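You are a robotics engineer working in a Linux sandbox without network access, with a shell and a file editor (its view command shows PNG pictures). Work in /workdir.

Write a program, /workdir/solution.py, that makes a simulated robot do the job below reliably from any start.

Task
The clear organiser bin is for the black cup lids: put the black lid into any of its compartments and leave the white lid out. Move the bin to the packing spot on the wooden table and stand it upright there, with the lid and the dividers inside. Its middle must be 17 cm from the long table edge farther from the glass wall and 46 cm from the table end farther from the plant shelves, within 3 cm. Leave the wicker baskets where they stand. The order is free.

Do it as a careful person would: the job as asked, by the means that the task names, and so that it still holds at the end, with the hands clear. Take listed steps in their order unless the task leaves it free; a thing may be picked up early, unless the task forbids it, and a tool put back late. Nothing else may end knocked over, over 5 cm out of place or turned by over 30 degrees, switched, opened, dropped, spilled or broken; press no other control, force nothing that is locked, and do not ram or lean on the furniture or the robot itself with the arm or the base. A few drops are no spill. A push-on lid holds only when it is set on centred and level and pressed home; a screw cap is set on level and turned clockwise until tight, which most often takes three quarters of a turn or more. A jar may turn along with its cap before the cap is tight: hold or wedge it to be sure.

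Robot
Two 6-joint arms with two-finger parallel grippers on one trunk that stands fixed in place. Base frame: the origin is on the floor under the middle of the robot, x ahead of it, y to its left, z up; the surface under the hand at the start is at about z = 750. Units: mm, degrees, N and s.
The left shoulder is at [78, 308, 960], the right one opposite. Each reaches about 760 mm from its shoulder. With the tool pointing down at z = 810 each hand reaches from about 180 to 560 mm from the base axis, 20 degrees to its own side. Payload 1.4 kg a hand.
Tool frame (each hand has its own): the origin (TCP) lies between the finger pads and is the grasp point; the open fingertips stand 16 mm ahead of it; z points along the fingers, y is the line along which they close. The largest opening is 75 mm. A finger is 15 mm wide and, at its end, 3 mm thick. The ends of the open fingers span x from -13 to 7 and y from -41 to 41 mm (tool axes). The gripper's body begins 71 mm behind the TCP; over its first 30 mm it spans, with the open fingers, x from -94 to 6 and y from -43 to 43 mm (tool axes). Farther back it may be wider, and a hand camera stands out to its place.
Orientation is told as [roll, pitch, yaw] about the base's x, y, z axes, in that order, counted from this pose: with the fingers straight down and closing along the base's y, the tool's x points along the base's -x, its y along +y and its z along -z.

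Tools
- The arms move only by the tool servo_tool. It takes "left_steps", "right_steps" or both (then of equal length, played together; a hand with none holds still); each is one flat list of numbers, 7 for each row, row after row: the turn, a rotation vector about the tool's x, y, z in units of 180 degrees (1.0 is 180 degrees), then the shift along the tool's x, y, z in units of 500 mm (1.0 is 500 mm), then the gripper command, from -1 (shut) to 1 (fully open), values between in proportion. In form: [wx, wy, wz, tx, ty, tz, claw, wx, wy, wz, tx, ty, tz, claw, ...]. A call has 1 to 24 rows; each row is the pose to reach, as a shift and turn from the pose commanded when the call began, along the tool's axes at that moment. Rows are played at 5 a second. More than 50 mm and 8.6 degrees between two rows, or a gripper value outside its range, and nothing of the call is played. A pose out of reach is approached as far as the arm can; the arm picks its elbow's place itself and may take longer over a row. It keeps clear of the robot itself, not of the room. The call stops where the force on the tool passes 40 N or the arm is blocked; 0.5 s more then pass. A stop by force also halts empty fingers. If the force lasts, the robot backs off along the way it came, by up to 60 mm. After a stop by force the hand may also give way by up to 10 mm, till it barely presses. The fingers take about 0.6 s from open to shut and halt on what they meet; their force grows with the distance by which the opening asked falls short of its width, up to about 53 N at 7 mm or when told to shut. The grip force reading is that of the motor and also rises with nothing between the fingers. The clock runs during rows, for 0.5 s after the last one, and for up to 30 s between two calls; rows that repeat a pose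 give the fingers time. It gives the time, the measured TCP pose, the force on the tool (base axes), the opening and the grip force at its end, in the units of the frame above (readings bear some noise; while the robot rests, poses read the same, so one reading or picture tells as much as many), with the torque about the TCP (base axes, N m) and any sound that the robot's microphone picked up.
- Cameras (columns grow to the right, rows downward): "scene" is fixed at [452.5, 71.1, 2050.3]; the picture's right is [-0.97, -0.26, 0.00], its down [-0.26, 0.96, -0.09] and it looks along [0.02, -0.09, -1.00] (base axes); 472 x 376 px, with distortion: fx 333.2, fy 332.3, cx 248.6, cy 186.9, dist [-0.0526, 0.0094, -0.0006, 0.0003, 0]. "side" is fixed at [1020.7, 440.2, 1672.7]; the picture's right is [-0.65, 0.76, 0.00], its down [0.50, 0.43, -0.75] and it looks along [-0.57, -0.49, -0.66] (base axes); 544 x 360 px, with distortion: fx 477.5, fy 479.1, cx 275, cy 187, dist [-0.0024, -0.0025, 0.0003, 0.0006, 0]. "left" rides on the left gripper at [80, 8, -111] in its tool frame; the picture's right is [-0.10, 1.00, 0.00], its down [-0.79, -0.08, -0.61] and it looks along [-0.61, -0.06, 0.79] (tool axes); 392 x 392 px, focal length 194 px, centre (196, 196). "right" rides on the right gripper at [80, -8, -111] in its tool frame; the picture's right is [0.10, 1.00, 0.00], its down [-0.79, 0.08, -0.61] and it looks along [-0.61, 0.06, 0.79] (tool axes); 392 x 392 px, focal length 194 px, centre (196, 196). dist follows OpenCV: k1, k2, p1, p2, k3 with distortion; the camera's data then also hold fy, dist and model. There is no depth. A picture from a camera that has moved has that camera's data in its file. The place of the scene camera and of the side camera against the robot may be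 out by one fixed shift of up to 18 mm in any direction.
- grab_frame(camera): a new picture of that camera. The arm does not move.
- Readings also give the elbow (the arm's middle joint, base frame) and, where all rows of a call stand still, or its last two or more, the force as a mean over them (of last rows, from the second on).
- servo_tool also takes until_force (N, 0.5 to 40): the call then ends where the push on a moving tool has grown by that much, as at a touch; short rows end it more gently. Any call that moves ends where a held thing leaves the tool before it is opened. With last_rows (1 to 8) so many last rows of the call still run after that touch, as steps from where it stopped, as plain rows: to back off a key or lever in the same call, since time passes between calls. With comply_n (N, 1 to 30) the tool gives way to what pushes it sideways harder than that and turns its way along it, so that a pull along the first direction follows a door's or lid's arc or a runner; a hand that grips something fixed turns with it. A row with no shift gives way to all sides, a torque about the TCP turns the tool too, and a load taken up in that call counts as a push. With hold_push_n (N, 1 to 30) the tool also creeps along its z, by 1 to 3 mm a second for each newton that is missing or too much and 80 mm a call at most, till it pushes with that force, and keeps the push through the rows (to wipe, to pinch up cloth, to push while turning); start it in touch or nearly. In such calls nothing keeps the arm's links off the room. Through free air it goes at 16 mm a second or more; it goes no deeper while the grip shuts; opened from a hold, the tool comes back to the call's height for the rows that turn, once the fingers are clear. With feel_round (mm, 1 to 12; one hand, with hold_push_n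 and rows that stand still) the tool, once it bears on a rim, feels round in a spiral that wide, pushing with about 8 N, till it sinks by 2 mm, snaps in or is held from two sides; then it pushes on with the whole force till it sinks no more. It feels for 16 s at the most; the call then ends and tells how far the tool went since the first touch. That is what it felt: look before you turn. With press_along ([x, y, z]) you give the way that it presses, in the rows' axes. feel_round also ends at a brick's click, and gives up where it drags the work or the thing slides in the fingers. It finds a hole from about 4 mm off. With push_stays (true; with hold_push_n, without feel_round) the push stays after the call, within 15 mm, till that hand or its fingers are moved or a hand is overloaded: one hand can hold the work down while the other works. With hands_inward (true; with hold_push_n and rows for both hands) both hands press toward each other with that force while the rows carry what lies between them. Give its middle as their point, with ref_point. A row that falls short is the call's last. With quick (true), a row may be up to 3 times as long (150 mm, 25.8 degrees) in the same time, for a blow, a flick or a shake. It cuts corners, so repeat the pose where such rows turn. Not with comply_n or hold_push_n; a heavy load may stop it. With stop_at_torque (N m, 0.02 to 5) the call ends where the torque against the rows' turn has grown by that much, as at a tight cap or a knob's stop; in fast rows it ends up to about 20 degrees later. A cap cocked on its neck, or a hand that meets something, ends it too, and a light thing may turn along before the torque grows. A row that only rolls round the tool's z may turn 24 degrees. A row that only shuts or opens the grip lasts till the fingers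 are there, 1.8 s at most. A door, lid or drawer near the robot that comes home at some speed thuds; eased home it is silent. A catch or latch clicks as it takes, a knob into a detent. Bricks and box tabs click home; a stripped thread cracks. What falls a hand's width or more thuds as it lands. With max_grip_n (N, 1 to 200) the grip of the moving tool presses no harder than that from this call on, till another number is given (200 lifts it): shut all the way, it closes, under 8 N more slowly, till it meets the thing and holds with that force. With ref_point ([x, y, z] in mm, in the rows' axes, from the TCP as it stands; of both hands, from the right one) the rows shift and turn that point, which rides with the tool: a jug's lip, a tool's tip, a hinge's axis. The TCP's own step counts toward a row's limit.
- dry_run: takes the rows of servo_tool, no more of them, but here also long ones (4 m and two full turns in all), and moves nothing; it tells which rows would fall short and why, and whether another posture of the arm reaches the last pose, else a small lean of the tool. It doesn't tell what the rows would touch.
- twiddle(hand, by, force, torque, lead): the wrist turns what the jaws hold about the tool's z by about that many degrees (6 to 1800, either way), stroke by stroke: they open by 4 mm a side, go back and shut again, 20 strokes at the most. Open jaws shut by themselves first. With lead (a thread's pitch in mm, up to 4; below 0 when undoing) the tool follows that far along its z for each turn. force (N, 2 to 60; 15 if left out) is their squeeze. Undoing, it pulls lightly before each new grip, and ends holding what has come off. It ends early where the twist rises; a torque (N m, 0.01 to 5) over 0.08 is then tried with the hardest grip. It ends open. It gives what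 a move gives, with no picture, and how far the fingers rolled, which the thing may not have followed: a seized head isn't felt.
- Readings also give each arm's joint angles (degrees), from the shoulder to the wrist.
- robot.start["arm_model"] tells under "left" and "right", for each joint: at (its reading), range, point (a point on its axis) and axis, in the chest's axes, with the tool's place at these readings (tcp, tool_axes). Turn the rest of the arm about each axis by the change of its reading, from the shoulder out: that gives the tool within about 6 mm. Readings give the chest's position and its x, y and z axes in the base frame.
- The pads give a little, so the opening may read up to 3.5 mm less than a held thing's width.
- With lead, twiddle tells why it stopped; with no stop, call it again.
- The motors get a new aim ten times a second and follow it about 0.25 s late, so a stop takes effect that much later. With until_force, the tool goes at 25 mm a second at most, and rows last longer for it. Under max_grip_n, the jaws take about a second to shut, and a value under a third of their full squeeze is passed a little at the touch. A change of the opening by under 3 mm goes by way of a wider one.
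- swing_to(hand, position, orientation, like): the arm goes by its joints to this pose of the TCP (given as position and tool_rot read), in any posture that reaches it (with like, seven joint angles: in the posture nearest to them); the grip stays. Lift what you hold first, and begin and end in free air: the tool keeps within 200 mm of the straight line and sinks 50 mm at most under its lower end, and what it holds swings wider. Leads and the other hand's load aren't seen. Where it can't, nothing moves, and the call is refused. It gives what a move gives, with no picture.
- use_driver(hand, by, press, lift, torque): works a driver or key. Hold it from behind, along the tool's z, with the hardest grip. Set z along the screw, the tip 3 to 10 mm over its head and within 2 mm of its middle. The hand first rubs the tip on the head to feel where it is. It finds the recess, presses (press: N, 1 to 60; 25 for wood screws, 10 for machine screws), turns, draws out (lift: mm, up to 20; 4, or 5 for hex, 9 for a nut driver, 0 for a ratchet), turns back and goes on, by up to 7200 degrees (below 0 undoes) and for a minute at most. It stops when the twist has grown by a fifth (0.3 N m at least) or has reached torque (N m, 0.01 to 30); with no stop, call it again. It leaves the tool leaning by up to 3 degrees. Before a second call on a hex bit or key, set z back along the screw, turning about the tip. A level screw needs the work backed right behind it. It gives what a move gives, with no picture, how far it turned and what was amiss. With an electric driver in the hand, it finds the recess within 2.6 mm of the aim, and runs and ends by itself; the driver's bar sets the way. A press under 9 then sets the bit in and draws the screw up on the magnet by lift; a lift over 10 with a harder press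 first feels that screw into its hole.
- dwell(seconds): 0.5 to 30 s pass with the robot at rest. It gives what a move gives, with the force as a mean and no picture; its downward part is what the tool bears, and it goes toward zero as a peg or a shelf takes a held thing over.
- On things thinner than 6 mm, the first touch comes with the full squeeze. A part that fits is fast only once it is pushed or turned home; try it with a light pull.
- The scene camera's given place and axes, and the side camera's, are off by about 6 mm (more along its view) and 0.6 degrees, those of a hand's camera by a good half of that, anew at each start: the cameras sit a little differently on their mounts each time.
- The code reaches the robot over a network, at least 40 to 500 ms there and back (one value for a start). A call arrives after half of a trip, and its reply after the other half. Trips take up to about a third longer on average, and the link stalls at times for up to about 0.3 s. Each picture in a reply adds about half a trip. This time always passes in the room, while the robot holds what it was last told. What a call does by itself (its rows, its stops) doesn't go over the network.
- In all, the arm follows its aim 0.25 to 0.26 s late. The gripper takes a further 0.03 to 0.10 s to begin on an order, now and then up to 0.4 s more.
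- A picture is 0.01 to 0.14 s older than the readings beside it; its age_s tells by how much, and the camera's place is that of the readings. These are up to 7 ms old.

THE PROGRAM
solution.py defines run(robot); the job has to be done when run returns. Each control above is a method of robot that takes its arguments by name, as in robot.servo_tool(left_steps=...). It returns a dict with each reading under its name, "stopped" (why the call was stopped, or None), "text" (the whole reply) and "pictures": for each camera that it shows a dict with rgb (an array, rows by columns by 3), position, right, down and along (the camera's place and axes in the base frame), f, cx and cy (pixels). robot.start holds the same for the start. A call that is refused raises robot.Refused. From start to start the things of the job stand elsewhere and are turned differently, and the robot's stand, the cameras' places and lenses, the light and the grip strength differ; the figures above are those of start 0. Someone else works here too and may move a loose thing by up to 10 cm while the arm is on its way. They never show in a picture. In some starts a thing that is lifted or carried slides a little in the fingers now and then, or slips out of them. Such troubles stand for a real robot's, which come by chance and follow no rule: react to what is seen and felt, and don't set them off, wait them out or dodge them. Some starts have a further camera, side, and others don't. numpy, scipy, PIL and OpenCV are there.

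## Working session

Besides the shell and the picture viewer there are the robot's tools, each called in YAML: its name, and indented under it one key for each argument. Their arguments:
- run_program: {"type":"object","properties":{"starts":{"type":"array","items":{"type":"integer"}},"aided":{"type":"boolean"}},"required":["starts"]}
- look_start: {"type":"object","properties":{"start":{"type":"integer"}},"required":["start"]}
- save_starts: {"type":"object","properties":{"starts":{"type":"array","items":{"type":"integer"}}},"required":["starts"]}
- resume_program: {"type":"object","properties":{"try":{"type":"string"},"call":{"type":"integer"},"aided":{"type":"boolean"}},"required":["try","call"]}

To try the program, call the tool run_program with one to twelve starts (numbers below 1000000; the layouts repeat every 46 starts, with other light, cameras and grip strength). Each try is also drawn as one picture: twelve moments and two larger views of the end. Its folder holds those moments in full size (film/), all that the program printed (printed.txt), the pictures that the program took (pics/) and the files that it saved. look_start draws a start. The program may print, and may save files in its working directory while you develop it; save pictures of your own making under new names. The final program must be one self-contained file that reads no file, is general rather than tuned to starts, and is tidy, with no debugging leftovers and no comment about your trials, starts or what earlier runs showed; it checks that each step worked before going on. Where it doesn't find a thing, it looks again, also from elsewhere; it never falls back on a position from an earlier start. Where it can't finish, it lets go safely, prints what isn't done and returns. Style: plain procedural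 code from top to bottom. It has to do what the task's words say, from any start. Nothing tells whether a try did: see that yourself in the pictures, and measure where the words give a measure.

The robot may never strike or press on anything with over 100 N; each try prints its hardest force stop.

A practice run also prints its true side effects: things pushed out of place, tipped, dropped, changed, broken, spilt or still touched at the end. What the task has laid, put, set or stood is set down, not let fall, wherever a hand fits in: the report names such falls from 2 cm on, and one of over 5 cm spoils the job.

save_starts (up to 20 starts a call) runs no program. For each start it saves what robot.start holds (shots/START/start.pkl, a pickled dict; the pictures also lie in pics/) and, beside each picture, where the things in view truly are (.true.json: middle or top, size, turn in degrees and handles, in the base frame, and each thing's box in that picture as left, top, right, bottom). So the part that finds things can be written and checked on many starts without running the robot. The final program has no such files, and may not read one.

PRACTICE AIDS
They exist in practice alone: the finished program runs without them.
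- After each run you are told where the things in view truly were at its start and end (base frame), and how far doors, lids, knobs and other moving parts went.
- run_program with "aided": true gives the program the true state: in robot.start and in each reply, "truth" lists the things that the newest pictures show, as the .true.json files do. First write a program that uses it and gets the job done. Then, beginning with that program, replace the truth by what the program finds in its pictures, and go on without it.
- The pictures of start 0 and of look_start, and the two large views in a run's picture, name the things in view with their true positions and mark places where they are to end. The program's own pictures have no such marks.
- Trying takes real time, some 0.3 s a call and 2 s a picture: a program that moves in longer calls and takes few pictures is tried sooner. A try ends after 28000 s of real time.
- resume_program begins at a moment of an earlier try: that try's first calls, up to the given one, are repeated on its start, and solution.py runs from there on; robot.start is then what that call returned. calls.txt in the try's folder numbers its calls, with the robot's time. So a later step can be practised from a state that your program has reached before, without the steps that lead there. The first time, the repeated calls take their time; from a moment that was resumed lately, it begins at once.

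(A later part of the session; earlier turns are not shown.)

```bash
cd /workdir; sed -n 400,780p main.py
```

```text
                weights = found / (1 + ((gaps - jacobian @ change) / max(0.5, reach / sharpness)) ** 2) ** 2 / 1.5
                change = np.linalg.solve(jacobian.T @ (weights[:, None] * jacobian) + np.diag(stiffness),
                                         jacobian.T @ (weights * gaps) + stiffness * (guess - values))
            values = values + change
        fits.append((values, found & (np.abs(gaps - jacobian @ change) < 1.2), in_view))
    return max(fits, key=lambda fit: fit[1].sum())


def level_shifts(reach, step):
    offsets = sorted(range(-reach, reach + 1, step), key=abs)
    return [[x, y, 0, 0, 0, 0] for x in offsets for y in offsets]


def brightening(image):
    return lambda pixels, normals: sample(image, pixels + normals) - sample(image, pixels - normals)


def calibrate_on_fingers(bot, picture):
    """Finds where the left camera sits against its open fingertips, and keeps the clearest measurement."""
    points, directions = points_along(FINGER_OUTLINES, 1.5)

    def outline(shift):
        pixels = project(bot.mount['left'], points - shift)
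        return pixels, across(project(bot.mount['left'], points - shift + directions) - pixels)

    response = brightening(shade(picture, 0))
    shift, matched, _ = fit_outline(outline, response, [0, 0, 0], [5, 5, 6], (12, 8, 4, 2, 2), 0.12)
    if matched.mean() > max(bot.finger_match, 0.6):
        bot.camera_shift['left'], bot.finger_match = shift, matched.mean()


# ---------------------------------------------------------------- finding the table

def table_border(picture):
    """Points round the table top as far as it is seen, and for each whether it is more than the picture's frame."""
    rgb = cv2.GaussianBlur(picture['rgb'].astype(np.float32), (0, 0), 1)
    warmth = rgb[..., 0] - rgb[..., 2]
    level = np.percentile(warmth, 92)
    wood = (warmth > max(0.25 * level, 8)) & (rgb[..., 0] > 0.5 * np.median(rgb[warmth >= level, 0]))
    wood = cv2.morphologyEx(np.uint8(wood), cv2.MORPH_OPEN, np.ones((3, 3)))
    patches = [contour[:, 0] for contour in cv2.findContours(wood, cv2.RETR_EXTERNAL, cv2.CHAIN_APPROX_NONE)[0]
               if cv2.contourArea(contour) > 900]
    if not patches:
        raise Setback('the table is not in view')
    pixels = np.vstack(patches)
    inside = np.all((pixels > 2) & (pixels < np.array(wood.shape[::-1]) - 3), 1)
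    return on_level(picture, pixels, TABLE_Z), inside


def outer_edge(points, real, azimuth, jut):
    """The side of a border that faces away from `azimuth`: its points and the length over which it is seen.

    Wooden parts under the table top may show beyond that side by as much as `jut`.
    """
    depth, along = (points @ yawed(azimuth)).T[:2]
    bands = real & (np.abs(depth - np.percentile(depth, 1) - np.arange(0, jut, 2)[:, None]) < 6)
    on_edge = bands[bands.sum(1).argmax()]
    return points[on_edge], 20 * len(set(along[on_edge] // 20))


def find_near_edge(picture):
    """The yaw of the table and the distance of its near edge from the robot."""
    points, real = table_border(picture)
    yaw = max(np.arange(-60, 60.5, 0.5), key=lambda azimuth: len(outer_edge(points, real, azimuth, 90)[0]))
    edge, length = outer_edge(points, real, yaw, 90)
    if length < 250:
        raise Setback('the near edge of the table is not in view')
    depth, along = (edge @ yawed(yaw)).T[:2]
    yaw -= np.degrees(np.polyfit(along, depth, 1)[0])
    return yaw, np.median(edge @ yawed(yaw)[:, 0]) - EDGE_RIM


def find_right_end(picture, yaw, near):
    """Where the right end of the table lies along the table's y, or None."""
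    points, real = table_border(picture)
    nearby = np.abs(points @ yawed(yaw)[:, 0] - near - 300) < 350
    if not nearby.any():
        return None
    edge, length = outer_edge(points[nearby], real[nearby], yaw + 90, 14)
    return np.median(edge @ yawed(yaw)[:, 1]) - END_RIM if length >= 160 else None


# ---------------------------------------------------------------- finding the bin

def search_bin(picture, around, reach, yaws):
    """The place within `reach` where the bin's straight edges best match the bright lines of the picture."""
    image, step, rim = shade(picture, 2), 4, 50
    ticks = step * np.arange(-reach // step - rim, reach // step + rim + 1)
    grid = np.stack(np.meshgrid(ticks, ticks, [0], indexing='ij'), -1)[:, :, 0]
    best, place = -np.inf, None
    for yaw in yaws:
        centre, score = np.r_[around[:5], around[5] + yaw], 0
        for middle, axis, length in BIN_BARS:
            view = sample(image, project(picture, to_base(centre, grid + middle)))
            line = view - (np.roll(view, 2, 1 - axis) + np.roll(view, -2, 1 - axis)) / 2
            line = cv2.blur(np.clip(np.nan_to_num(line), -0.15, 0.15), np.roll([1, length // step], axis))
            score = score + cv2.dilate(line, np.ones((3, 3)))[rim:-rim, rim:-rim] * np.sqrt(length)
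        score = cv2.blur(score, (3, 3))
        if score.max() > best:
            offset = grid[rim:-rim, rim:-rim].reshape(-1, 3)[score.argmax()]
            best, place = score.max(), np.r_[to_base(centre, offset), centre[3:]]
    return place


def fit_bin(picture, guess, spread, least, shifts=(0,)):
    """The bin's place near `guess`, or None. `spread` is the doubt in height and in tilt.

    The share `least` of the edges of either direction must be seen. Only from nearby does the ledge under the rim
    show as a line of its own.
    """
    image = shade(picture, 2)
    lines = BIN_EDGES + [BIN_LEDGE] * int(np.linalg.norm(guess[:3] - picture['position']) < 700)
    points, directions = points_along(lines + [np.array(line) * [1, -1, 1] for line in lines], 10)
    distances = np.linalg.norm(to_base(guess, points) - picture['position'], axis=1)
    widths = np.maximum(2, 4.5 * picture['f'] / distances)[:, None, None]

    def outline(place):
        pixels = project(picture, to_base(place, points))
        return pixels, across(project(picture, to_base(place, points + directions)) - pixels)

    def bright_line(pixels, normals):
        a, b = sample(image, pixels - widths * normals), sample(image, pixels + widths * normals)
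        return sample(image, pixels) - 0.75 * np.maximum(a, b) - 0.25 * np.minimum(a, b)

    place, matched, in_view = fit_outline(outline, bright_line, guess, [30, 30, spread[0], spread[1], spread[1], 5],
                                          (12, 9, 6, 4, 3, 2, 2), 0.03, shifts)
    lengthwise = np.abs(directions[:, 1]) > 0.7
    clear = all(matched[part].sum() > max(10, least * in_view[part].sum()) for part in (lengthwise, ~lengthwise))
    return place if clear else None


def find_bin(picture, around, reach, turned, spread=(4, 0.3)):
    """The upright bin's place within `reach` and `turned` degrees of `around`, or None."""
    upright = np.r_[around[:2], TABLE_Z, 0, 0, around[5]]
    return fit_bin(picture, search_bin(picture, upright, reach, np.arange(-turned, turned + 1, 4)), spread, 0.5)


def refit_bin(picture, box, least):
    """The bin's place as the readings of the arm that took the picture have it, their errors included; or None.

    The fits begin from the places where the bin would appear if the hand leaned and lay off its readings.
    """
    ray = box[:3] - picture['position']
    errors = product((0, -3, 3, -6, 6), (0, -3, 3), (0, -20, 20), (0, -20, 20))
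    shifts = [np.r_[turn([a, b, 0]) @ ray - ray + [x, y, 0], a, b, 0] for a, b, x, y in errors]
    return fit_bin(picture, box, (16, 4), least, shifts)


def follow_bin(bot, hand, box, reach):
    """The bin's place from a new picture of a hand, in which a held lid hides some of the edges."""
    seen = refit_bin(look(bot, hand), box, 0.35 if hand == 'left' else 0.6)
    if seen is None or np.linalg.norm(seen[:3] - box[:3]) > reach:
        raise Setback('the bin is not where it was')
    return seen


# ---------------------------------------------------------------- finding the lid

def lid_rings(upside_down):
    angles = np.linspace(0, 2 * np.pi, 72, endpoint=False)
    profile = [(radius, LID_HEIGHT - z if upside_down else z) for radius, z in LID_PROFILE]
    return np.array([np.c_[radius * np.cos(angles), radius * np.sin(angles), z + 0 * angles] for radius, z in profile])


def lid_silhouette(picture, place, rings):
    """Pixels round the lid with their outward normals."""
    pixels = project(picture, to_base(place, rings))
    normals = across(np.roll(pixels[1], -1, 0) - np.roll(pixels[1], 1, 0))
    normals *= np.sign(np.sum(normals * (pixels[1] - pixels[1].mean(0))))
    return pixels[np.sum(pixels * normals, -1).argmax(0), np.arange(len(normals))], normals


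def lid_shade(picture, warmth=0, floor=0):
    """A picture in which the black lid is dark, with its small glints removed.

    `warmth` sets wood and wicker off from the lid's grey reflections, and `floor` evens out what is dark.
    """
    red, _, blue = np.float32(picture['rgb']).transpose(2, 0, 1)
    image = cv2.morphologyEx(red + warmth * np.maximum(red - blue, 0), cv2.MORPH_OPEN, np.ones((3, 3)))
    return shade(dict(picture, rgb=image[..., None] + floor), 0)


def fit_lid(picture, guess, reach, spread, upside_down):
    """The lid's place within about `reach` of `guess`, or None. `spread` is the doubt in x, y, z and tilt."""
    rings = lid_rings(upside_down)
    place, matched, in_view = fit_outline(
        lambda values: lid_silhouette(picture, values, rings), brightening(lid_shade(picture, 2, 50)), guess,
        [*spread, spread[-1], 0.01], (12, 8, 5, 3, 2, 2) if reach else (6, 4, 3, 2, 2), 0.07, level_shifts(reach, 12))
    return place if matched.sum() > max(16, 0.55 * in_view.sum()) else None


def find_lid(picture, table, heights, least):
    """The place on the table where a ring of the lid's size is darkest against what is round it, or None.

    The lid's flat top may mirror a lamp, so only its rim counts. A full match scores 1; it must pass `least`.
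    """
    image, step = lid_shade(picture), 4
    grid = np.stack(np.meshgrid(np.arange(-60, 860, step), np.arange(-60, 1420, step), [0], indexing='ij'), -1)[:, :, 0]
    best, lid = least, None
    for z in heights:
        points = to_base(np.r_[table[:2], z, table[3:]], grid)
        view, score = sample(image, project(picture, points + [0, 0, LID_HEIGHT / 3])), 0
        for angle in range(0, 360, 15):
            shifts = np.int32(np.round(np.outer([39, 44, 54, 59], yawed(angle)[0, :2]) / step))
            views = [np.roll(view, shift, (0, 1)) for shift in shifts]
            score = score + np.tanh(np.nan_to_num(np.minimum(*views[2:]) - np.minimum(*views[:2])) / 0.3) / 24
        score = np.where(grid[..., 0] > 0, cv2.blur(score, (3, 3)), 0)
        if score.max() > best:
            best, lid = score.max(), np.r_[points.reshape(-1, 3)[score.argmax()], 0, 0, table[5]]
    return lid


def find_cover_edge(picture, lid):
    """How far the lid's middle lies behind the near edge of the basket's cover, and that edge's yaw; or None.

    The edge juts out a little over the basket's white lining, the first whitish line in front of the lid.
    """
    whiteness = shade(picture, 2) - 0.7 * shade(picture, 0)
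    depths, yaws = np.arange(-20.0, 200), lid[5] + np.arange(-12, 13)
    grid = np.stack(np.meshgrid(-depths, np.arange(-110, 201, 5), [-COVER_THICKNESS], indexing='ij'), -1)[:, :, 0]
    beside_lid = np.linalg.norm(grid, axis=2) > LID_RADIUS + 12
    scores = []
    for yaw in yaws:
        view = np.where(beside_lid, sample(whiteness, project(picture, to_base(np.r_[lid[:5], yaw], grid))), np.nan)
        score = np.clip(np.nan_to_num(view[4:] - view[:-4]), -0.4, 0.4).sum(1)
        scores.append(np.convolve(score, [0.25, 0.5, 0.25], 'same'))
    scores = np.array(scores)
    clear = np.flatnonzero(scores.max(0) > 2.4)
    if len(clear) == 0:
        return None
    nearest = scores[:, :clear[0] + 22]
    row, column = np.unravel_index(nearest.argmax(), nearest.shape)
    return depths[2 + column] + 3, yaws[row]


# ---------------------------------------------------------------- the table and the bin

def survey(bot):
    """Clears the view and gives the place of the table's near right corner."""
    for hand in SIDES:
        rise(bot, hand)
    bot.table_yaw, near = find_near_edge(look(bot, 'scene'))
    for hand in SIDES:
        park(bot, hand)
    picture = look(bot, 'scene')
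    middle = np.r_[yawed(bot.table_yaw) @ [near + 350, -200, TABLE_Z], 0, 0, bot.table_yaw]
    box = find_bin(picture, middle, 450, 24, (10, 0.3))
    if box is None:
        box = look_for_bin(bot, middle)
    else:
        correction = np.array([0, 0, TABLE_Z - box[2]])
        bot.camera_shift['scene'] += correction
        picture['position'] += correction
        box[:3] += correction
    yaw, near = find_near_edge(picture)
    end = find_right_end(picture, yaw, near)
    if end is None:
        end = right_end_from_hand(bot, box, yaw, near)
    return np.r_[yawed(yaw) @ [near, end, TABLE_Z], 0, 0, yaw]


def look_for_bin(bot, around):
    """Looks over the table with the right hand for a bin that the scene camera does not show."""
    for aside in (0, -250, 250):
        box = find_bin(look_towards(bot, 'right', to_base(around, [0, aside, 0])), around, 450, 32, (12, 3))
        if box is not None:
            return np.r_[box[:2], TABLE_Z, 0, 0, box[5]]
    raise Setback('the bin is nowhere in view')


def right_end_from_hand(bot, box, yaw, near):
    """Looks at the table's end together with the bin, whose known place corrects that of the hand's camera."""
    for aside in (200, 300, 100):
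        picture = look_towards(bot, 'right', to_base(box, [0, -aside, 0]))
        seen = refit_bin(picture, box, 0.6)
        if seen is not None:
            correction = axes_of(box) @ axes_of(seen).T
            end = find_right_end(dict(picture, position=to_base(box, to_local(seen, picture['position'])),
                                      **{name: correction @ picture[name] for name in VIEW_AXES}), yaw, near)
            if end is not None:
                return end
    raise Setback('the end of the table is not in view')


def wall_grasp(box, pitch, roll):
    return pose_at(box, [-122, 0, 66], 0, pitch, roll)


def choose_wall_grasp(bot, places, rolls):
    """The steepest pitch, and the best of the rolls, with which the right arm has room at the bin in these places."""
    def margin(way):
        poses = [backed(wall_grasp(place, *way), distance) for place in places for distance in (0, 70)]
        return min(solve_arm(bot, 'right', pose)[1] for pose in poses)

    ways = [max(product([pitch], rolls), key=margin) for pitch in (85, 78, 70, 62)]
    return max(ways, key=lambda way: min(margin(way), 12))


def clear_of_robot(spot, shift):
    """The spot, turned as far as needed to keep the bin clear of the robot's plate, which may overhang the table."""
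    spot = spot.copy()
    corners = np.array([(-124, 172, 0), (-120, 184, 0), (-112, 190, 0)])
    while abs(spot[5]) > 2 and to_base(spot, corners * [1, np.sign(spot[5]), 1])[:, 0].min() + shift < PLATE_FRONT + 15:
        spot[5] -= np.sign(spot[5])
    return spot


def slide_bin(bot, box, spot):
    """Pinches the bin's low wall with the right hand and slides the bin to the spot."""
    roll = choose_wall_grasp(bot, [box, clear_of_robot(spot, 0)], [90, -90])[1]
    views = [raised(wall_grasp(box, view_pitch, roll), 170) for view_pitch in (75, 65, 55, 45)]
    swing(bot, 'right', first_reachable(bot, 'right', views, 'the bin'), 44)
    seen = follow_bin(bot, 'right', box, 70)
    pitch = choose_wall_grasp(bot, [seen, clear_of_robot(spot, 0)], [roll])[0]
    move(bot, 'right', backed(wall_grasp(seen, pitch, roll), 70))
    seen = follow_bin(bot, 'right', seen, 25)
    spot = clear_of_robot(spot, seen[0] - box[0])
    move(bot, 'right', wall_grasp(seen, pitch, roll), 15)
    bot.holds_bin = True
    if not 1 < set_fingers(bot, 'right', 0) < 12:
        raise Setback("the fingers missed the bin's wall")
    for stroke in range(4):
        now = find_bin(look(bot, 'scene'), box, 130, 12)
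        if now is None and stroke > 0:
            break
        box = box if now is None else now
        if np.linalg.norm(box[:2] - spot[:2]) < 5:
            break
        position, axes = bot.aim['right'] if stroke else tool_pose(bot, 'right')
        rotation = yawed(0 if stroke else spot[5] - box[5])
        goal = np.r_[spot[:2], 0] + rotation @ (position - np.r_[box[:2], 0]), rotation @ axes
        if not reachable(bot, 'right', [goal], 0.5):
            raise Setback('the right hand cannot follow the bin to its spot')
        play(bot, 'right', straight(bot.aim['right'], goal, 15))
        if bot.reading['right_opening'] < 1:
            raise Setback('the bin slipped out of the fingers')
        box = spot
    let_go_of_bin(bot)


def let_go_of_bin(bot):
    bot.holds_bin = False
    play(bot, 'right', straight(bot.aim['right'], tool_pose(bot, 'right'), 10))
    set_fingers(bot, 'right', 40)
    move(bot, 'right', backed(tool_pose(bot, 'right'), 60), 20)


# ---------------------------------------------------------------- the lid

def look_for_lid(bot, table, box):
    """Looks into the bin and over the table with the left hand for a lid that the scene camera does not show."""
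    for point in (box[:3], *to_base(table, [(300, along, 0) for along in (700, 950, 1200)])):
        lid = find_lid(look_towards(bot, 'left', point), table, [TABLE_Z, TABLE_Z + COVER_HEIGHT], 0.7)
        if lid is not None:
            return lid
    raise Setback('the black lid is nowhere in view')


def inspect_lid(bot, table, lid):
    """Looks at the lid from above with the left hand.

    Gives its place, turned as the cover's edge in front of it, and how far its middle lies behind that edge.
    A lid that has slipped from the fingers may lie upside down; taken as upright, it seems to hover over the cover.
    """
    views = [backed(pose_at(lid, [0, 0, 0], azimuth, pitch, 90), distance)
             for pitch, distance in ((60, 160), (50, 170), (70, 150), (40, 180)) for azimuth in (0, 20, 40)]
    swing(bot, 'left', first_reachable(bot, 'left', views, 'a view of the lid'), FULL_OPENING)
    picture = look(bot, 'left')
    lid = find_lid(picture, table, TABLE_Z + np.arange(-30, 136, 15), 0.75)
    if lid is not None:
        lid = fit_lid(picture, lid, 12, (20, 20, 20, 3), False)
    bot.upside_down = lid is not None and bot.lid_source is not None and lid[2] > bot.lid_source[2] + 7
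    if bot.upside_down:
        lid = fit_lid(picture, lid - [0, 0, 12, 0, 0, 0], 12, (20, 20, 20, 3), True)
    if lid is None:
        raise Setback('the left hand does not see the black lid')
    if lid[2] < TABLE_Z + COVER_HEIGHT / 2:
        raise Setback('the lid lies on the table, where no finger gets under it')
    edge = find_cover_edge(picture, lid)
    if edge is None:
        raise Setback("the left hand does not see the basket's edge")
```

```bash
cd /workdir; sed -n 780,1100p main.py
```

```text
        raise Setback("the left hand does not see the basket's edge")
    return np.r_[lid[:5], edge[1]], edge[0]


def follow_lid(bot, lid, spread):
    """The lid's place from a new picture of the left hand."""
    now = fit_lid(look(bot, 'left'), lid, 12 * (spread[0] // 6), spread, bot.upside_down)
    if now is None or np.linalg.norm(now[:2] - lid[:2]) > 2.2 * spread[0]:
        raise Setback('the lid is not where it was')
    return now


def hook_pose(bot, lid, pitch, slack=0.0, height=0.0):
    """The shut hand's pose when it reaches over the lid, with its fingertips `slack` behind it."""
    axes, top_radius = tool_axes(0, pitch, 90), LID_RADIUS + 2 if bot.upside_down else LID_PROFILE[-1][0]
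    tip = [top_radius + 3 + 9 / np.tan(np.radians(pitch - 10)) + slack, 0, 9 + height]
    return pose_at(lid, tip - FINGERTIP * axes[:, 2] + 2 * axes[:, 0], 0, pitch, 90)


def drag_lid(bot, lid, behind_edge):
    """Hooks the fingertips behind the lid and draws it forward till it overhangs the cover's edge."""
    way = behind_edge - OVERHANG_DEPTH
    for pitch in (55, 65, 50, 75, 45, 40, 35):
        poses = [hook_pose(bot, lid, pitch, *point) for point in ((-20, 45), (8, 16), (8, 0), (-way, 0))]
        if solve_arm(bot, 'left', hook_pose(bot, lid, pitch, 42))[1] >= 0 and reachable(bot, 'left', poses, 2):
            break
    else:
        return pull_lid_nearer(bot, lid, min(60, way - 10))
    swing(bot, 'left', hook_pose(bot, lid, pitch, -20, 45), 0)
    lid = follow_lid(bot, lid, (12, 12, 12, 2.5))
    for height in (16, 0):
        move(bot, 'left', hook_pose(bot, lid, pitch, 6, height), 8)
        lid = follow_lid(bot, lid, (7, 7, 3, 1))
    goal, hook = to_base(lid, [(-way, 0, 0), (6, 0, 0)])
    for _ in range(10):
        rest, slack = -to_local(lid, goal)[0], to_local(lid, hook)[0]
        if rest < 3 or slack < -25:
            break
        stroke = min(25, rest)
        move(bot, 'left', hook_pose(bot, lid, pitch, slack - stroke), 6)
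        hook = to_base(lid, [slack - stroke, 0, 0])
        lid = follow_lid(bot, np.r_[to_base(lid, [min(0, 3 + max(0, slack) - stroke), 0, 0]), lid[3:]], (10, 8, 3, 1))
    move(bot, 'left', hook_pose(bot, lid, pitch, 3), 6)
    move(bot, 'left', hook_pose(bot, lid, pitch, 0, 45), 12)
    return lid


def press_pose(lid, azimuth, along, height):
    """The shut hand's pose with its fingertips `height` above the lid's top and `along` beyond its middle."""
    tip = yawed(azimuth) @ [along, 0, LID_HEIGHT + height]
    return backed(pose_at(lid, tip, azimuth, 60, 90), FINGERTIP)


def pull_lid_nearer(bot, lid, way):
    """Presses the fingertips on a lid that the hand cannot reach behind, and pulls it along."""
    azimuth = max((-25, 0, 25), key=lambda azimuth: solve_arm(bot, 'left', press_pose(lid, azimuth, -22, 0))[1])
    swing(bot, 'left', press_pose(lid, azimuth, -50, 35), 0)
    lid = follow_lid(bot, lid, (12, 12, 12, 2.5))
    for along, height in ((-24, 12), (-24, -5), (-24 - way, -5), (-24 - way, 35)):
        move(bot, 'left', press_pose(lid, azimuth, along, height), 8)
    return np.r_[to_base(lid, yawed(azimuth) @ [-way, 0, 0]), lid[3:]]


def pinch_pose(lid, grip, below=5.0, tipped=0.0, opening=FULL_OPENING):
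    """The hand's pose with its lower finger `below` the lid's overhang.

    With `tipped` the finger has raised the lid's rim by that angle, and has slid a little farther under it.
    """
    axes, heading, up = tool_axes(grip.azimuth, grip.pitch, 90), yawed(grip.azimuth)[:, 0], np.array([0, 0, 1.0])
    pitch, angle = np.radians([grip.pitch, tipped])
    depth = LID_RADIUS - grip.inset * heading[0]
    tip = np.array([-grip.inset, 0, 0]) - (depth * np.tan(pitch) + below) * up
    tip += 2 * LID_RADIUS * ((1 - np.cos(angle)) * heading + np.sin(angle) * up) + 6 * (angle / pitch) ** 3 * axes[:, 2]
    upwards = np.sin(pitch) * heading + np.cos(pitch) * up
    return pose_at(lid, tip - FINGERTIP * axes[:, 2] + opening / 2 * upwards - axes[:, 0], grip.azimuth, grip.pitch, 90)


def pinch_approach(lid, grip):
    """The poses by which the lower finger comes down in front of the lid and goes under it."""
    before = backed(pinch_pose(lid, grip, 8), 48)
    return [raised(before, 55), before, backed(pinch_pose(lid, grip, 6), 15), pinch_pose(lid, grip)]


def choose_grip(bot, lid, behind_edge):
    """The straightest and flattest way under the lid that the arm has room for."""
    for azimuth, pitch in [(0, 20), (0, 25), (15, 25), (30, 25), (0, 35), (15, 35), (30, 35), (45, 25), (45, 35),
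                           (15, 45), (30, 45), (45, 45), (60, 35), (45, 52), (30, 52)]:
        inset = max(behind_edge, 14) + 7 + 8 * np.sin(np.radians(azimuth))
        grip = SimpleNamespace(azimuth=azimuth, pitch=pitch, inset=inset)
        poses = pinch_approach(lid, grip)
        if reachable(bot, 'left', poses + [raised(pose, -4) for pose in poses], 3):
            return grip
    raise Setback('the left hand cannot reach under the lid')


def pinch_lid(bot, lid, behind_edge):
    """Brings the lower finger under the overhang, tips the lid up till it lies on that finger, and shuts the hand."""
    grip = choose_grip(bot, lid, behind_edge)
    swing(bot, 'left', pinch_approach(lid, grip)[0], FULL_OPENING)
    lid = follow_lid(bot, lid, (12, 12, 12, 2.5))
    try:
        for stage, stride, doubt in ((1, 20, 8), (2, 8, 4)):
            move(bot, 'left', pinch_approach(lid, grip)[stage], stride)
            lid = follow_lid(bot, lid, (doubt, doubt, doubt, 1.5))
        move(bot, 'left', pinch_pose(lid, grip), 4)
    except Setback:
        play(bot, 'left', straight(bot.aim['left'], pinch_approach(lid, grip)[1], 8))
        raise
    arc = [pinch_pose(lid, grip, 0, share * (grip.pitch - 2), FULL_OPENING - share * (FULL_OPENING - 28))
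           for share in np.arange(1, 11) / 10]
    play(bot, 'left', [led(bot, 'left', pose) for pose in arc], 28)
    set_fingers(bot, 'left', 0, max_grip_n=30)
    deepen_grip(bot, grip)
    move(bot, 'left', raised(tool_pose(bot, 'left'), 30), 12)


def swivelled(bot, depth, angle, sink):
    """Poses that pitch the hand down by `angle` about the held lid's far edge, while it sinks by `sink`."""
    (position, axes), (width, sag) = tool_pose(bot, 'left'), lid_hold(bot)
    far_edge = turn([sag, 0, 0]) @ [0, 0, 2 * LID_RADIUS] - [0, width / 2, depth]
    turned = [(share, axes @ turn([share * angle, 0, 0])) for share in np.arange(1, 11) / 10]
    return [(position + (axes - new_axes) @ far_edge - [0, 0, share * sink], new_axes) for share, new_axes in turned]


def deepen_grip(bot, grip):
    """Stands the pinched lid up on the cover, slides the loosened fingers down it, and lays it flatter again."""
    for pitch in (60, 66, 54, 48):
        upwards = swivelled(bot, FIRST_DEPTH, pitch - grip.pitch, 10)
        deep = backed(upwards[-1], -10)
        if reachable(bot, 'left', upwards[1::2] + [deep], 2):
            play(bot, 'left', [led(bot, 'left', pose) for pose in upwards])
            set_fingers(bot, 'left', 24)
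            move(bot, 'left', deep, 4)
            set_fingers(bot, 'left', 0)
            play(bot, 'left', swivelled(bot, GRIP_DEPTH, grip.pitch - pitch, 0))
            return


def pick_up_lid(bot, table, lid):
    for _ in range(5):
        lid, behind_edge = inspect_lid(bot, table, lid)
        if behind_edge < OVERHANG_DEPTH + 6:
            bot.lid_source = lid
            return pinch_lid(bot, lid, behind_edge)
        lid = drag_lid(bot, lid, behind_edge)
    raise Setback('the lid does not come to the edge')


def holds_lid(bot):
    return bot.opening['left'] == 0 and 1.2 < bot.reading['left_opening'] < 26


def lid_hold(bot):
    """The opening of the fingers on the lid, and the angle by which the lid hangs below their line.

    The squeeze tips the lid towards its wide face, and the more it has, the farther the fingers are shut.
    """
    if not holds_lid(bot):
        raise Setback('the lid is not in the fingers')
    width = bot.reading['left_opening']
    return width, np.clip(5 * (17 - width), 0, 60) * (-1 if bot.upside_down else 1)


def leaning_pose(stand, hold, height=0.0, share=None):
    """The hand's pose for standing the lid on its far edge, raised by `height`. The lid is taken to lie as far out
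    as at the first pinch: it settles there when the grip is loosened, and the fingers have room in the bin.

    With `share` the grip is loose and the lid has sunk that much of its way down, with its rim sliding along
    the lower finger to the tip.
    """
    (opening, sag), depth = hold, FIRST_DEPTH
    pitch = min(RELEASE_PITCH - sag / 2, CARRY_PITCH + max(0, -sag) if height > 30 else 90)
    lean = pitch + sag
    if share is not None:
        pitch, lean = pitch + share * (LAST_PITCH - pitch), lean + share * (LAST_LEAN - lean)
        depth, opening = depth - share ** 2 * (depth + FINGERTIP), LOOSE_OPENING
    rim = 2 * LID_RADIUS * turn([0, lean, 0]) @ [-1, 0, 0] + [0, 0, height]
    return pose_at(stand, rim + tool_axes(0, pitch, 90) @ [0, opening / 2, depth], 0, pitch, 90)


def lay_lid_down(bot, stand):
    """Stands the lid on its far edge, loosens the grip, and lowers the near edge till it slides off the finger."""
    for height, stride in ((45, 20), (15, 12), (-5, 5)):
        hold = lid_hold(bot)
        pose = leaning_pose(stand, hold, height)
        move(bot, 'left', pose, stride)
        if tool_pose(bot, 'left')[0][2] > pose[0][2] + 16 + max(0, -height):
            raise Setback('the lid is caught on its way down')
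    set_fingers(bot, 'left', LOOSE_OPENING)
    arc = [leaning_pose(stand, hold, 0, share) for share in np.arange(1, 15) / 14]
    play(bot, 'left', [led(bot, 'left', pose) for pose in arc])
    move(bot, 'left', backed(arc[-1], 20), 5)
    move(bot, 'left', raised(backed(arc[-1], 35), 50), 20)


def stand_in_bin(box, compartment, azimuth):
    """Where the lid's far edge is to meet the floor of a front compartment."""
    point = np.array([-60, compartment, BIN_FLOOR]) + yawed(azimuth) @ [34, 0, 0]
    return np.r_[to_base(box, point), box[3:5], box[5] + azimuth]


def choose_compartment(bot, box):
    """The first front compartment that the arm has room for, and the direction in which the hand goes into it."""
    hold = lid_hold(bot)
    for compartment in (128, 5, -117):
        for azimuth in (-20, -28, -10, 0):
            stand = stand_in_bin(box, compartment, azimuth)
            poses = [leaning_pose(stand, hold, height) for height in (205, 45, -15)]
            last = leaning_pose(stand - [8, 0, 0, 0, 0, 0], hold, -8, 1)
            if reachable(bot, 'left', poses + [last, backed(last, 35)], 6):
                return compartment, azimuth
    raise Setback('the left hand cannot reach into the bin')


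def carry_lid(bot, stand, height):
    """Brings the lid to `height` above a stand by way of a high point, since the hand dips in a long swing."""
    rise(bot, 'left', 1020)
    position, axes = joint_path(bot, 'left', leaning_pose(stand, lid_hold(bot), height), 3)[1]
    tops = [(np.r_[position[:2], z], axes) for z in (1065, 1045, 1025)]
    swing(bot, 'left', first_reachable(bot, 'left', tops, "a way over the bin's rim", 2))
    swing(bot, 'left', leaning_pose(stand, lid_hold(bot), height))


def put_lid_in_bin(bot, box):
    """Carries the lid over the bin and lays it down in a front compartment."""
    carry_lid(bot, stand_in_bin(box, *choose_compartment(bot, box)), 205)
    box = follow_bin(bot, 'left', box, 70)
    way_in = choose_compartment(bot, box)
    move(bot, 'left', leaning_pose(stand_in_bin(box, *way_in), lid_hold(bot), 140), 20)
    lay_lid_down(bot, stand_in_bin(follow_bin(bot, 'left', box, 25), *way_in))


def carry_lid_back(bot):
    """Brings the held lid over the cover that it was taken from, and gives a place to stand it there."""
    stand = np.r_[to_base(bot.lid_source, [75, 0, 0]), bot.lid_source[3:]]
    carry_lid(bot, stand, 90)
    return stand


def put_lid_back(bot):
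    lay_lid_down(bot, carry_lid_back(bot))


# ---------------------------------------------------------------- the job

def next_step(bot, table, tolerance):
    """Looks at how things stand, notes what is still undone, and does it."""
    park(bot, 'right')
    if holds_lid(bot):
        carry_lid_back(bot)
    else:
        park(bot, 'left')
    picture, spot = look(bot, 'scene'), np.r_[to_base(table, SPOT), table[3:]]
    middle = np.r_[to_base(table, [300, 420, 0]), table[3:]]
    box = find_bin(picture, middle, 380, 32)
    if box is None:
        box = look_for_bin(bot, middle)
    if np.linalg.norm(box[:2] - spot[:2]) > tolerance:
        bot.undone = 'the bin is not on its spot'
        return slide_bin(bot, box, spot)
    bot.undone = 'the black lid is not in the bin'
    if not holds_lid(bot):
        lid = find_lid(picture, table, [TABLE_Z, TABLE_Z + COVER_HEIGHT], 0.72)
        if lid is None:
            lid = look_for_lid(bot, table, box)
        if np.all(np.abs(to_local(box, lid[:3])[:2]) < [115, 185]):
            bot.undone = None
            return
        pick_up_lid(bot, table, np.r_[lid[:2], TABLE_Z + COVER_HEIGHT, lid[3:]])
    put_lid_in_bin(bot, box)


def attempt(step, bot, *arguments):
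    """Runs a step and gives its result; after a setback the bin is let go and the result is None."""
    try:
        return step(bot, *arguments)
    except (Setback, bot.robot.Refused) as setback:
        print('Setback:', setback)
    if bot.holds_bin:
        attempt(let_go_of_bin, bot)


def run(robot):
    bot = connect(robot)
    calibrate_on_fingers(bot, robot.start['pictures']['left'])
    table = None
    for count in range(12):
        if table is None:
            table = attempt(survey, bot)
        else:
            attempt(next_step, bot, table, min(10 + count, 20))
        if bot.undone is None:
            print('Done: the bin stands on its spot with the black lid in it.')
            return
    if holds_lid(bot):
        attempt(put_lid_back, bot)
    attempt(park, bot, 'right')
    if not holds_lid(bot):
        attempt(park, bot, 'left')
    print('Not done:', bot.undone)
```

```bash
cd /workdir; cat mk.sh tail.py lg.sh; ./mk.sh; md5sum solution.py; cat rec.py y1.py y2.py resume.py tb.py
```

```text
#!/bin/bash
cat main.py tail.py "$@" > solution.py


# ======== development wrapper ========
import pickle, time, sys
np.set_printoptions(linewidth=220, suppress=True, precision=1)
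import builtins
_log = open('log.txt', 'w', buffering=1)
def dprint(*a): builtins.print(*a, file=_log)
D = SimpleNamespace(n=0, truth={}, bot=None, depth=0)
class Spy:
    def __init__(s, r): s.r = r; s.start = r.start; s.Refused = r.Refused; s.note(r.start)
    def note(s, rep):
        for t in rep.get('truth', []):
            k = t['name']
            if k == 'cup lid':
                if 'white' not in D.truth and t['centre'][2] < 800 or 'white' in D.truth and np.linalg.norm(np.array(t['centre']) - D.truth['white']['centre']) < 3: k = 'white'
                else: k = 'black'
            if k in ('black', 'clear organiser bin', 'large basket lid', 'large lidded basket'):
                o = D.truth.get(k)
                if o is None or np.linalg.norm(np.array(o['centre']) - t['centre']) > 1.5 or abs(o['tilt'] - t['tilt']) > 1: dprint('      TRUE', k, t['centre'], 'yaw', t['yaw'], 'tilt', t['tilt'], t.get('foot_top_z'))
                else: continue
            D.truth[k] = t
    def servo_tool(s, **kw):
        rep = s.r.servo_tool(**kw); D.n += 1; h = 'left' if 'left_steps' in kw else 'right'
        dprint('%3d' % D.n, '%.0fs' % rep['time'], sys._getframe(2).f_code.co_name, h, len(kw[h + '_steps']) // 7, 'p', rep[h + '_position'], 'F', rep[h + '_wrist_force'], 'open', rep[h + '_opening'], rep[h + '_grasp_force'], 'q', np.round(np.array(rep[h + '_joint angles'])[JOINTS]).astype(int), rep['stopped'] or '', rep.get('sound') or '')
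        return rep
    def grab_frame(s, camera):
        rep = s.r.grab_frame(camera=camera); D.n += 1; s.note(rep); D.rep = rep
        return rep
    def dry_run(s, **kw):
        rep = s.r.dry_run(**kw); D.n += 1
        if 'short' in rep['text']: dprint('%3d' % D.n, 'dry', sys._getframe(2).f_code.co_name, rep['text'][:150])
        return rep
    def swing_to(s, **kw):
        rep = s.r.swing_to(**kw); D.n += 1; dprint('%3d' % D.n, 'swing_to', kw['hand'], np.array(rep[kw['hand'] + '_position']) - kw['position'])
        return rep
    def dwell(s, **kw):
        rep = s.r.dwell(**kw); D.n += 1; dprint('%3d' % D.n, 'dwell', rep['left_position'], rep['right_position'])
        return rep
    def __getattr__(s, k): return getattr(s.r, k)
def _wrap(name, show):
    f = globals()[name]
    def g(*a, **k):
        r = f(*a, **k); show(r, a); return r
    globals()[name] = g
def _look(r, a):
    bot = a[0]; pickle.dump(dict(pic=r, cam=a[1], reading={k: v for k, v in bot.reading.items() if k != 'pictures'}, truth=dict(D.truth), mount={h: dict(m, rgb=np.zeros((392, 392, 0))) for h, m in bot.mount.items()}, shift=bot.camera_shift), open('g%03d_%s.pkl' % (D.n, a[1]), 'wb'))
def _say(name): return lambda r, a: dprint('    %d' % D.n, name, r)
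def _moved(r, a):
    p = tool_pose(a[0], a[1]); dprint('        err', p[0] - a[2][0], turn_vector(p[1] @ a[2][1].T))
def _cal(r, a): dprint('    shift', a[0].camera_shift['left'], round(a[0].finger_match, 2))
_wrap('look', _look); _wrap('move', _moved); _wrap('swing', _moved); _wrap('calibrate_on_fingers', _cal)
for _n in ('fit_bin', 'clear_of_robot', 'fit_lid', 'find_lid', 'find_cover_edge', 'find_near_edge', 'find_right_end', 'survey', 'choose_grip', 'choose_compartment', 'choose_wall_grasp'): _wrap(_n, _say(_n))
def print(*a):
    dprint(*a); builtins.print(*a)
_run = run
def run(robot):
    _run(Spy(robot))
#!/bin/bash
# lg.sh run from to : log lines between call numbers
awk -v a=$2 -v b=$3 '{ if ($1 ~ /^[0-9]+$/) n=$1; if (n>=a && n<=b) print }' runs/$1/log.txt | grep -v "shift" | sed -e 's/np.float64//g' -e 's/  */ /g' -e 's/\([0-9]\.[0-9]\)[0-9]*/\1/g' | awk '/^ err/{printf " %s",$0;next}{printf "\n%s",$0}' | cut -c1-210; echo
518d066330c730503996ebded99b08a5  solution.py

WORK_SPOT = (175.0, 280.0, 0.0)
def top_pose(lid, heading, height):
    return backed(pose_at(np.r_[lid[:5], heading], [0, 0, LID_HEIGHT + height], 0, 58, 90), FINGERTIP)

def see_lid_on_table(bot, table, lid):
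    views = [backed(pose_at(lid, [0, 0, 0], azimuth, pitch, 90), distance)
             for pitch, distance in ((60, 230), (50, 260)) for azimuth in (-40, -20, 0, -60)]
    swing(bot, 'left', first_reachable(bot, 'left', views, 'a view of the lid'), FULL_OPENING)
    picture = look(bot, 'left')
    lid = find_lid(picture, table, TABLE_Z + np.arange(-30, 31, 15), 0.75)
    return fit_lid(picture, lid, 12, (20, 20, 20, 3), False)

def lever_pose(lid, lean, pitch, opening, ahead, az=35, z=7):
    rim = np.array([LID_RADIUS + ahead, 0, 0]) + turn([0, lean, 0]) @ [-2 * LID_RADIUS, 0, z]
    return pose_at(lid, rim - tool_axes(az, pitch, 90) @ [-3, opening / 2 + 2, FINGERTIP], az, pitch, 90)

def run(robot):
    bot = resumed(robot, 400); bot.opening['left'] = FULL_OPENING
    table = np.array(TABLE); bot.table_yaw = table[5]
    for h in SIDES:
        azimuth = bot.table_yaw + 75 * SIDES[h]
        resync(bot, h, (np.r_[shoulder(bot, h)[:2], 1020] + yawed(azimuth) @ [300, 0, 0], tool_axes(azimuth, 75)))
    middle = np.r_[to_base(table, [300, 420, 0]), table[3:]]
    box = find_bin(look(bot, 'scene'), middle, 380, 32)
    slide_bin(bot, box, np.r_[to_base(table, WORK_SPOT), table[3:]])
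    park(bot, 'right')
    picture = look(bot, 'scene')
    box = find_bin(picture, middle, 380, 32)
    lid0 = find_lid(picture, table, [TABLE_Z], 0.72)
    lid = see_lid_on_table(bot, table, lid0)
    goal = to_base(box, [0, 255, 0]) + lid[:3] - lid0[:3]
    heading = table[5] - 45
    swing(bot, 'left', top_pose(lid, heading, 70), 0)
    lid = follow_lid(bot, lid, (12, 12, 12, 2.5))
    for _ in range(8):
        way = np.r_[goal[:2] - lid[:2], 0, 0, 0, 0]
        if np.linalg.norm(way) < 12: break
        move(bot, 'left', top_pose(lid, heading, 14), 15)
        lid = follow_lid(bot, lid, (7, 7, 5, 1))
        move(bot, 'left', top_pose(lid, heading, -5), 8)
        lid = lid + way * min(1, 120 / np.linalg.norm(way))
        move(bot, 'left', top_pose(lid, heading, -5), 14)
        move(bot, 'left', top_pose(lid, heading, 25), 15)
        lid = follow_lid(bot, lid, (20, 20, 5, 1.5))
    move(bot, 'left', top_pose(lid, heading, 80), 15)
    look(bot, 'left'); look(bot, 'scene')

def run(robot):
    bot = resumed(robot, 400); bot.opening['left'] = 0
    D.truth['white'] = dict(centre=[56, 467, 759])
    table = np.array(TABLE); bot.table_yaw = table[5]
    lid = np.array([383.9, 135., 749.8, 1.7, 1.3, 48 - 90.])
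    resync(bot, 'left', raised(bot.aim['left'], 5))
    lid = follow_lid(bot, lid, (12, 12, 8, 2))
    heading = lid[5] + 35
    move(bot, 'left', top_pose(lid, heading, 14), 15)
    lid = follow_lid(bot, lid, (7, 7, 5, 1))
    move(bot, 'left', top_pose(lid, heading, -3), 8)
    lid[:3] = to_base(lid, [40, 0, 0])
    move(bot, 'left', top_pose(lid, heading, -3), 8)
    move(bot, 'left', top_pose(lid, heading, 25), 15)
    lid = follow_lid(bot, lid, (20, 20, 5, 1.5))
    p0 = 48
    move(bot, 'left', raised(lever_pose(lid, 0, p0, 0, -12), 30), 15)
    lid = follow_lid(bot, lid, (7, 7, 5, 1))
    move(bot, 'left', raised(lever_pose(lid, 0, p0, 0, -8), 8), 10)
    lid = follow_lid(bot, lid, (5, 5, 4, 1))
    dprint('MARK', D.n, repr(lid))
    push, more = 14, 12
    move(bot, 'left', lever_pose(lid, 0, p0, 0, -5, z=4), 5)
    look(bot, 'left')
    move(bot, 'left', lever_pose(lid, 0, p0, 0, push, z=6), 4)
    look(bot, 'left')
    for leans, pitches, w in (((2, 4, 6, 8, 10), (48,) * 5, 0), ((13, 16, 19, 22, 25), (48,) * 5, 0), ((27, 29, 31, 33, 35), (48,) * 5, 20), ((38, 41, 44, 47, 50), (46, 44, 42, 40, 38), 20), ((53, 56, 59, 62), (36, 34, 32, 30), 20)):
        ws = np.linspace(bot.opening['left'], w, len(leans) + 1)[1:]
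        play(bot, 'left', [led(bot, 'left', lever_pose(lid, a, p, o, push + more * a / 62, z=5)) for a, p, o in zip(leans, pitches, ws)], w)
        look(bot, 'left')
    set_fingers(bot, 'left', 50)
    look(bot, 'left'); look(bot, 'scene')

def resumed(robot, start, table=None):
    spy = Spy(robot); st = pickle.load(open('/workdir/shots/%d/start.pkl' % start, 'rb')); spy.start = st
    bot = connect(spy); calibrate_on_fingers(bot, st['pictures']['left'])
    bot.reading = robot.dwell(seconds=0.5)
    for h in SIDES: bot.aim[h] = tool_pose(bot, h); bot.opening[h] = FULL_OPENING if bot.reading[h + '_opening'] > 70 else bot.reading[h + '_opening']
    return bot
def resync(bot, hand, pose):
    like = np.insert(solve_arm(bot, hand, pose)[0], 2, 0)
    bot.reading = bot.robot.swing_to(hand=hand, position=pose[0].tolist(), orientation=Rotation.from_matrix(pose[1] @ TOOL_DOWN).as_euler('xyz', degrees=True).tolist(), like=like.tolist())
    bot.aim[hand] = pose; D.n += 1
    p = tool_pose(bot, hand); dprint('resync err', p[0] - pose[0], turn_vector(p[1] @ pose[1].T))
TABLE = [613.4, -374.8, 750., 0., 0., 45.2]
```

run_program:
  starts: [415,461,507,466,469,489,492,504]
  aided: true

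```text
start 415: the program ran to its end; ended at 183 s after 92 calls; force stops 0; side effects: none; picture: runs/053_start415/film.png
truly, at the start (base frame, mm): cup lid middle [283.0, 523.0, 863.0], turned -45.0 degrees; clear organiser bin middle [598.0, 76.0, 838.0], turned -45.0 degrees; wooden table top [474.0, 474.0, 750.0], turned -45.0 degrees; large basket lid middle [283.0, 636.0, 849.0], turned -45.0 degrees; large lidded basket middle [283.0, 636.0, 797.0], turned -45.0 degrees; cup lid middle [110.0, 484.0, 759.0], turned -45.0 degrees; short divider middle [639.0, 32.0, 818.0], turned 45.0 degrees; long divider middle [595.0, 73.0, 818.0], turned -45.0 degrees
truly, at the end (base frame, mm): cup lid middle [331.0, 143.0, 763.0], turned -101.0 degrees; clear organiser bin middle [461.0, 101.0, 838.0], turned -48.0 degrees; wooden table top [474.0, 474.0, 750.0], turned -45.0 degrees; cup lid middle [110.0, 484.0, 759.0], turned -45.0 degrees; large basket lid middle [283.0, 636.0, 849.0], turned -45.0 degrees; large lidded basket middle [283.0, 636.0, 797.0], turned -45.0 degrees
Done: the bin stands on its spot with the black lid in it.

start 461: the simulator could not run this start; take another

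start 507: the program ran to its end; ended at 154 s after 92 calls; force stops 0; side effects: none; picture: runs/053_start507/film.png
truly, at the start (base frame, mm): cup lid middle [283.0, 523.0, 863.0], turned -45.0 degrees; clear organiser bin middle [598.0, 76.0, 838.0], turned -45.0 degrees; wooden table top [474.0, 474.0, 750.0], turned -45.0 degrees; large basket lid middle [283.0, 636.0, 849.0], turned -45.0 degrees; large lidded basket middle [283.0, 636.0, 797.0], turned -45.0 degrees; cup lid middle [110.0, 484.0, 759.0], turned -45.0 degrees; short divider middle [639.0, 32.0, 818.0], turned 45.0 degrees; long divider middle [595.0, 73.0, 818.0], turned -45.0 degrees
truly, at the end (base frame, mm): cup lid middle [325.0, 140.0, 763.0], turned -105.0 degrees; clear organiser bin middle [457.0, 101.0, 838.0], turned -46.0 degrees; wooden table top [474.0, 474.0, 750.0], turned -45.0 degrees; cup lid middle [110.0, 484.0, 759.0], turned -45.0 degrees; large basket lid middle [283.0, 636.0, 849.0], turned -45.0 degrees; large lidded basket middle [283.0, 636.0, 797.0], turned -45.0 degrees
Done: the bin stands on its spot with the black lid in it.

start 466: the program ran to its end; ended at 152 s after 92 calls; force stops 0; side effects: none; picture: runs/053_start466/film.png
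truly, at the start (base frame, mm): cup lid middle [248.0, 559.0, 863.0], turned -45.0 degrees; clear organiser bin middle [510.0, 74.0, 838.0], turned -45.0 degrees; wooden table top [438.0, 509.0, 750.0], turned -45.0 degrees; large basket lid middle [247.0, 672.0, 849.0], turned -45.0 degrees; large lidded basket middle [247.0, 672.0, 797.0], turned -45.0 degrees; cup lid middle [-62.0, 602.0, 759.0], turned -45.0 degrees; short divider middle [551.0, 30.0, 818.0], turned 45.0 degrees; long divider middle [506.0, 71.0, 818.0], turned -45.0 degrees; short divider middle [466.0, 115.0, 818.0], turned 45.0 degrees
truly, at the end (base frame, mm): cup lid middle [295.0, 173.0, 763.0], turned -99.0 degrees; clear organiser bin middle [419.0, 136.0, 838.0], turned -47.0 degrees; wooden table top [438.0, 509.0, 750.0], turned -45.0 degrees; cup lid middle [-62.0, 602.0, 759.0], turned -45.0 degrees; large basket lid middle [247.0, 672.0, 849.0], turned -45.0 degrees; large lidded basket middle [247.0, 672.0, 797.0], turned -45.0 degrees
Done: the bin stands on its spot with the black lid in it.

start 469: the program ran to its end; ended at 193 s after 92 calls; force stops 0; side effects: none; picture: runs/053_start469/film.png
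truly, at the start (base frame, mm): cup lid middle [212.0, 594.0, 863.0], turned -45.0 degrees; clear organiser bin middle [587.0, 8.0, 838.0], turned -45.0 degrees; wooden table top [403.0, 544.0, 750.0], turned -45.0 degrees; short divider middle [544.0, 49.0, 818.0], turned 45.0 degrees; long divider middle [584.0, 4.0, 818.0], turned -45.0 degrees; short divider middle [629.0, -36.0, 818.0], turned 45.0 degrees; large basket lid middle [212.0, 707.0, 849.0], turned -45.0 degrees
truly, at the end (base frame, mm): cup lid middle [269.0, 240.0, 763.0], turned -117.0 degrees; clear organiser bin middle [393.0, 173.0, 838.0], turned -57.0 degrees; wooden table top [403.0, 544.0, 750.0], turned -45.0 degrees; cup lid middle [28.0, 566.0, 759.0], turned -45.0 degrees; large basket lid middle [212.0, 707.0, 849.0], turned -45.0 degrees; large lidded basket middle [212.0, 707.0, 797.0], turned -45.0 degrees
Done: the bin stands on its spot with the black lid in it.

start 489: the program ran to its end; ended at 166 s after 97 calls; force stops 0; side effects: none; picture: runs/053_start489/film.png
truly, at the start (base frame, mm): cup lid middle [177.0, 559.0, 863.0], turned -45.0 degrees; clear organiser bin middle [571.0, 29.0, 838.0], turned -45.0 degrees; wooden table top [368.0, 509.0, 750.0], turned -45.0 degrees; short divider middle [527.0, 70.0, 818.0], turned 45.0 degrees; long divider middle [567.0, 25.0, 818.0], turned -45.0 degrees; short divider middle [612.0, -15.0, 818.0], turned 45.0 degrees; large basket lid middle [177.0, 672.0, 849.0], turned -45.0 degrees; cup lid middle [25.0, 498.0, 759.0], turned -45.0 degrees; large lidded basket middle [177.0, 672.0, 797.0], turned -45.0 degrees
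truly, at the end (base frame, mm): cup lid middle [287.0, 124.0, 763.0], turned -122.0 degrees; clear organiser bin middle [350.0, 143.0, 838.0], turned -72.0 degrees; wooden table top [368.0, 509.0, 750.0], turned -45.0 degrees; cup lid middle [25.0, 498.0, 759.0], turned -45.0 degrees; large basket lid middle [177.0, 672.0, 849.0], turned -45.0 degrees; large lidded basket middle [177.0, 672.0, 797.0], turned -45.0 degrees
Done: the bin stands on its spot with the black lid in it.

start 492: the program ran to its end; ended at 158 s after 96 calls; force stops 0; side effects: none; picture: runs/053_start492/film.png
truly, at the start (base frame, mm): cup lid middle [247.0, 488.0, 863.0], turned -45.0 degrees; clear organiser bin middle [541.0, 122.0, 838.0], turned -45.0 degrees; wooden table top [438.0, 438.0, 750.0], turned -45.0 degrees; large basket lid middle [247.0, 601.0, 849.0], turned -45.0 degrees; large lidded basket middle [247.0, 601.0, 797.0], turned -45.0 degrees; cup lid middle [56.0, 467.0, 759.0], turned -45.0 degrees; short divider middle [582.0, 78.0, 818.0], turned 45.0 degrees; medium lidded basket middle [163.0, 1039.0, 795.0], turned -45.0 degrees; long divider middle [537.0, 119.0, 818.0], turned -45.0 degrees
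truly, at the end (base frame, mm): cup lid middle [292.0, 114.0, 763.0], turned -87.0 degrees; clear organiser bin middle [420.0, 69.0, 838.0], turned -47.0 degrees; wooden table top [438.0, 438.0, 750.0], turned -45.0 degrees; cup lid middle [56.0, 467.0, 759.0], turned -45.0 degrees; large basket lid middle [249.0, 603.0, 849.0], turned -45.0 degrees; large lidded basket middle [248.0, 601.0, 797.0], turned -45.0 degrees
Done: the bin stands on its spot with the black lid in it.

start 504: the program ran to its end; ended at 159 s after 98 calls; force stops 0; side effects: none; picture: runs/053_start504/film.png
truly, at the start (base frame, mm): cup lid middle [247.0, 488.0, 863.0], turned -45.0 degrees; clear organiser bin middle [571.0, -103.0, 838.0], turned -45.0 degrees; wooden table top [438.0, 438.0, 750.0], turned -45.0 degrees; large basket lid middle [247.0, 601.0, 849.0], turned -45.0 degrees; large lidded basket middle [247.0, 601.0, 797.0], turned -45.0 degrees; cup lid middle [105.0, 419.0, 759.0], turned -45.0 degrees; long divider middle [567.0, -106.0, 818.0], turned -45.0 degrees; short divider middle [612.0, -146.0, 818.0], turned 45.0 degrees; short divider middle [527.0, -62.0, 818.0], turned 45.0 degrees
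truly, at the end (base frame, mm): cup lid middle [285.0, 120.0, 763.0], turned -87.0 degrees; clear organiser bin middle [423.0, 69.0, 838.0], turned -48.0 degrees; wooden table top [438.0, 438.0, 750.0], turned -45.0 degrees; cup lid middle [105.0, 419.0, 759.0], turned -45.0 degrees; large basket lid middle [248.0, 601.0, 849.0], turned -45.0 degrees; large lidded basket middle [248.0, 601.0, 797.0], turned -45.0 degrees
Done: the bin stands on its spot with the black lid in it.
```

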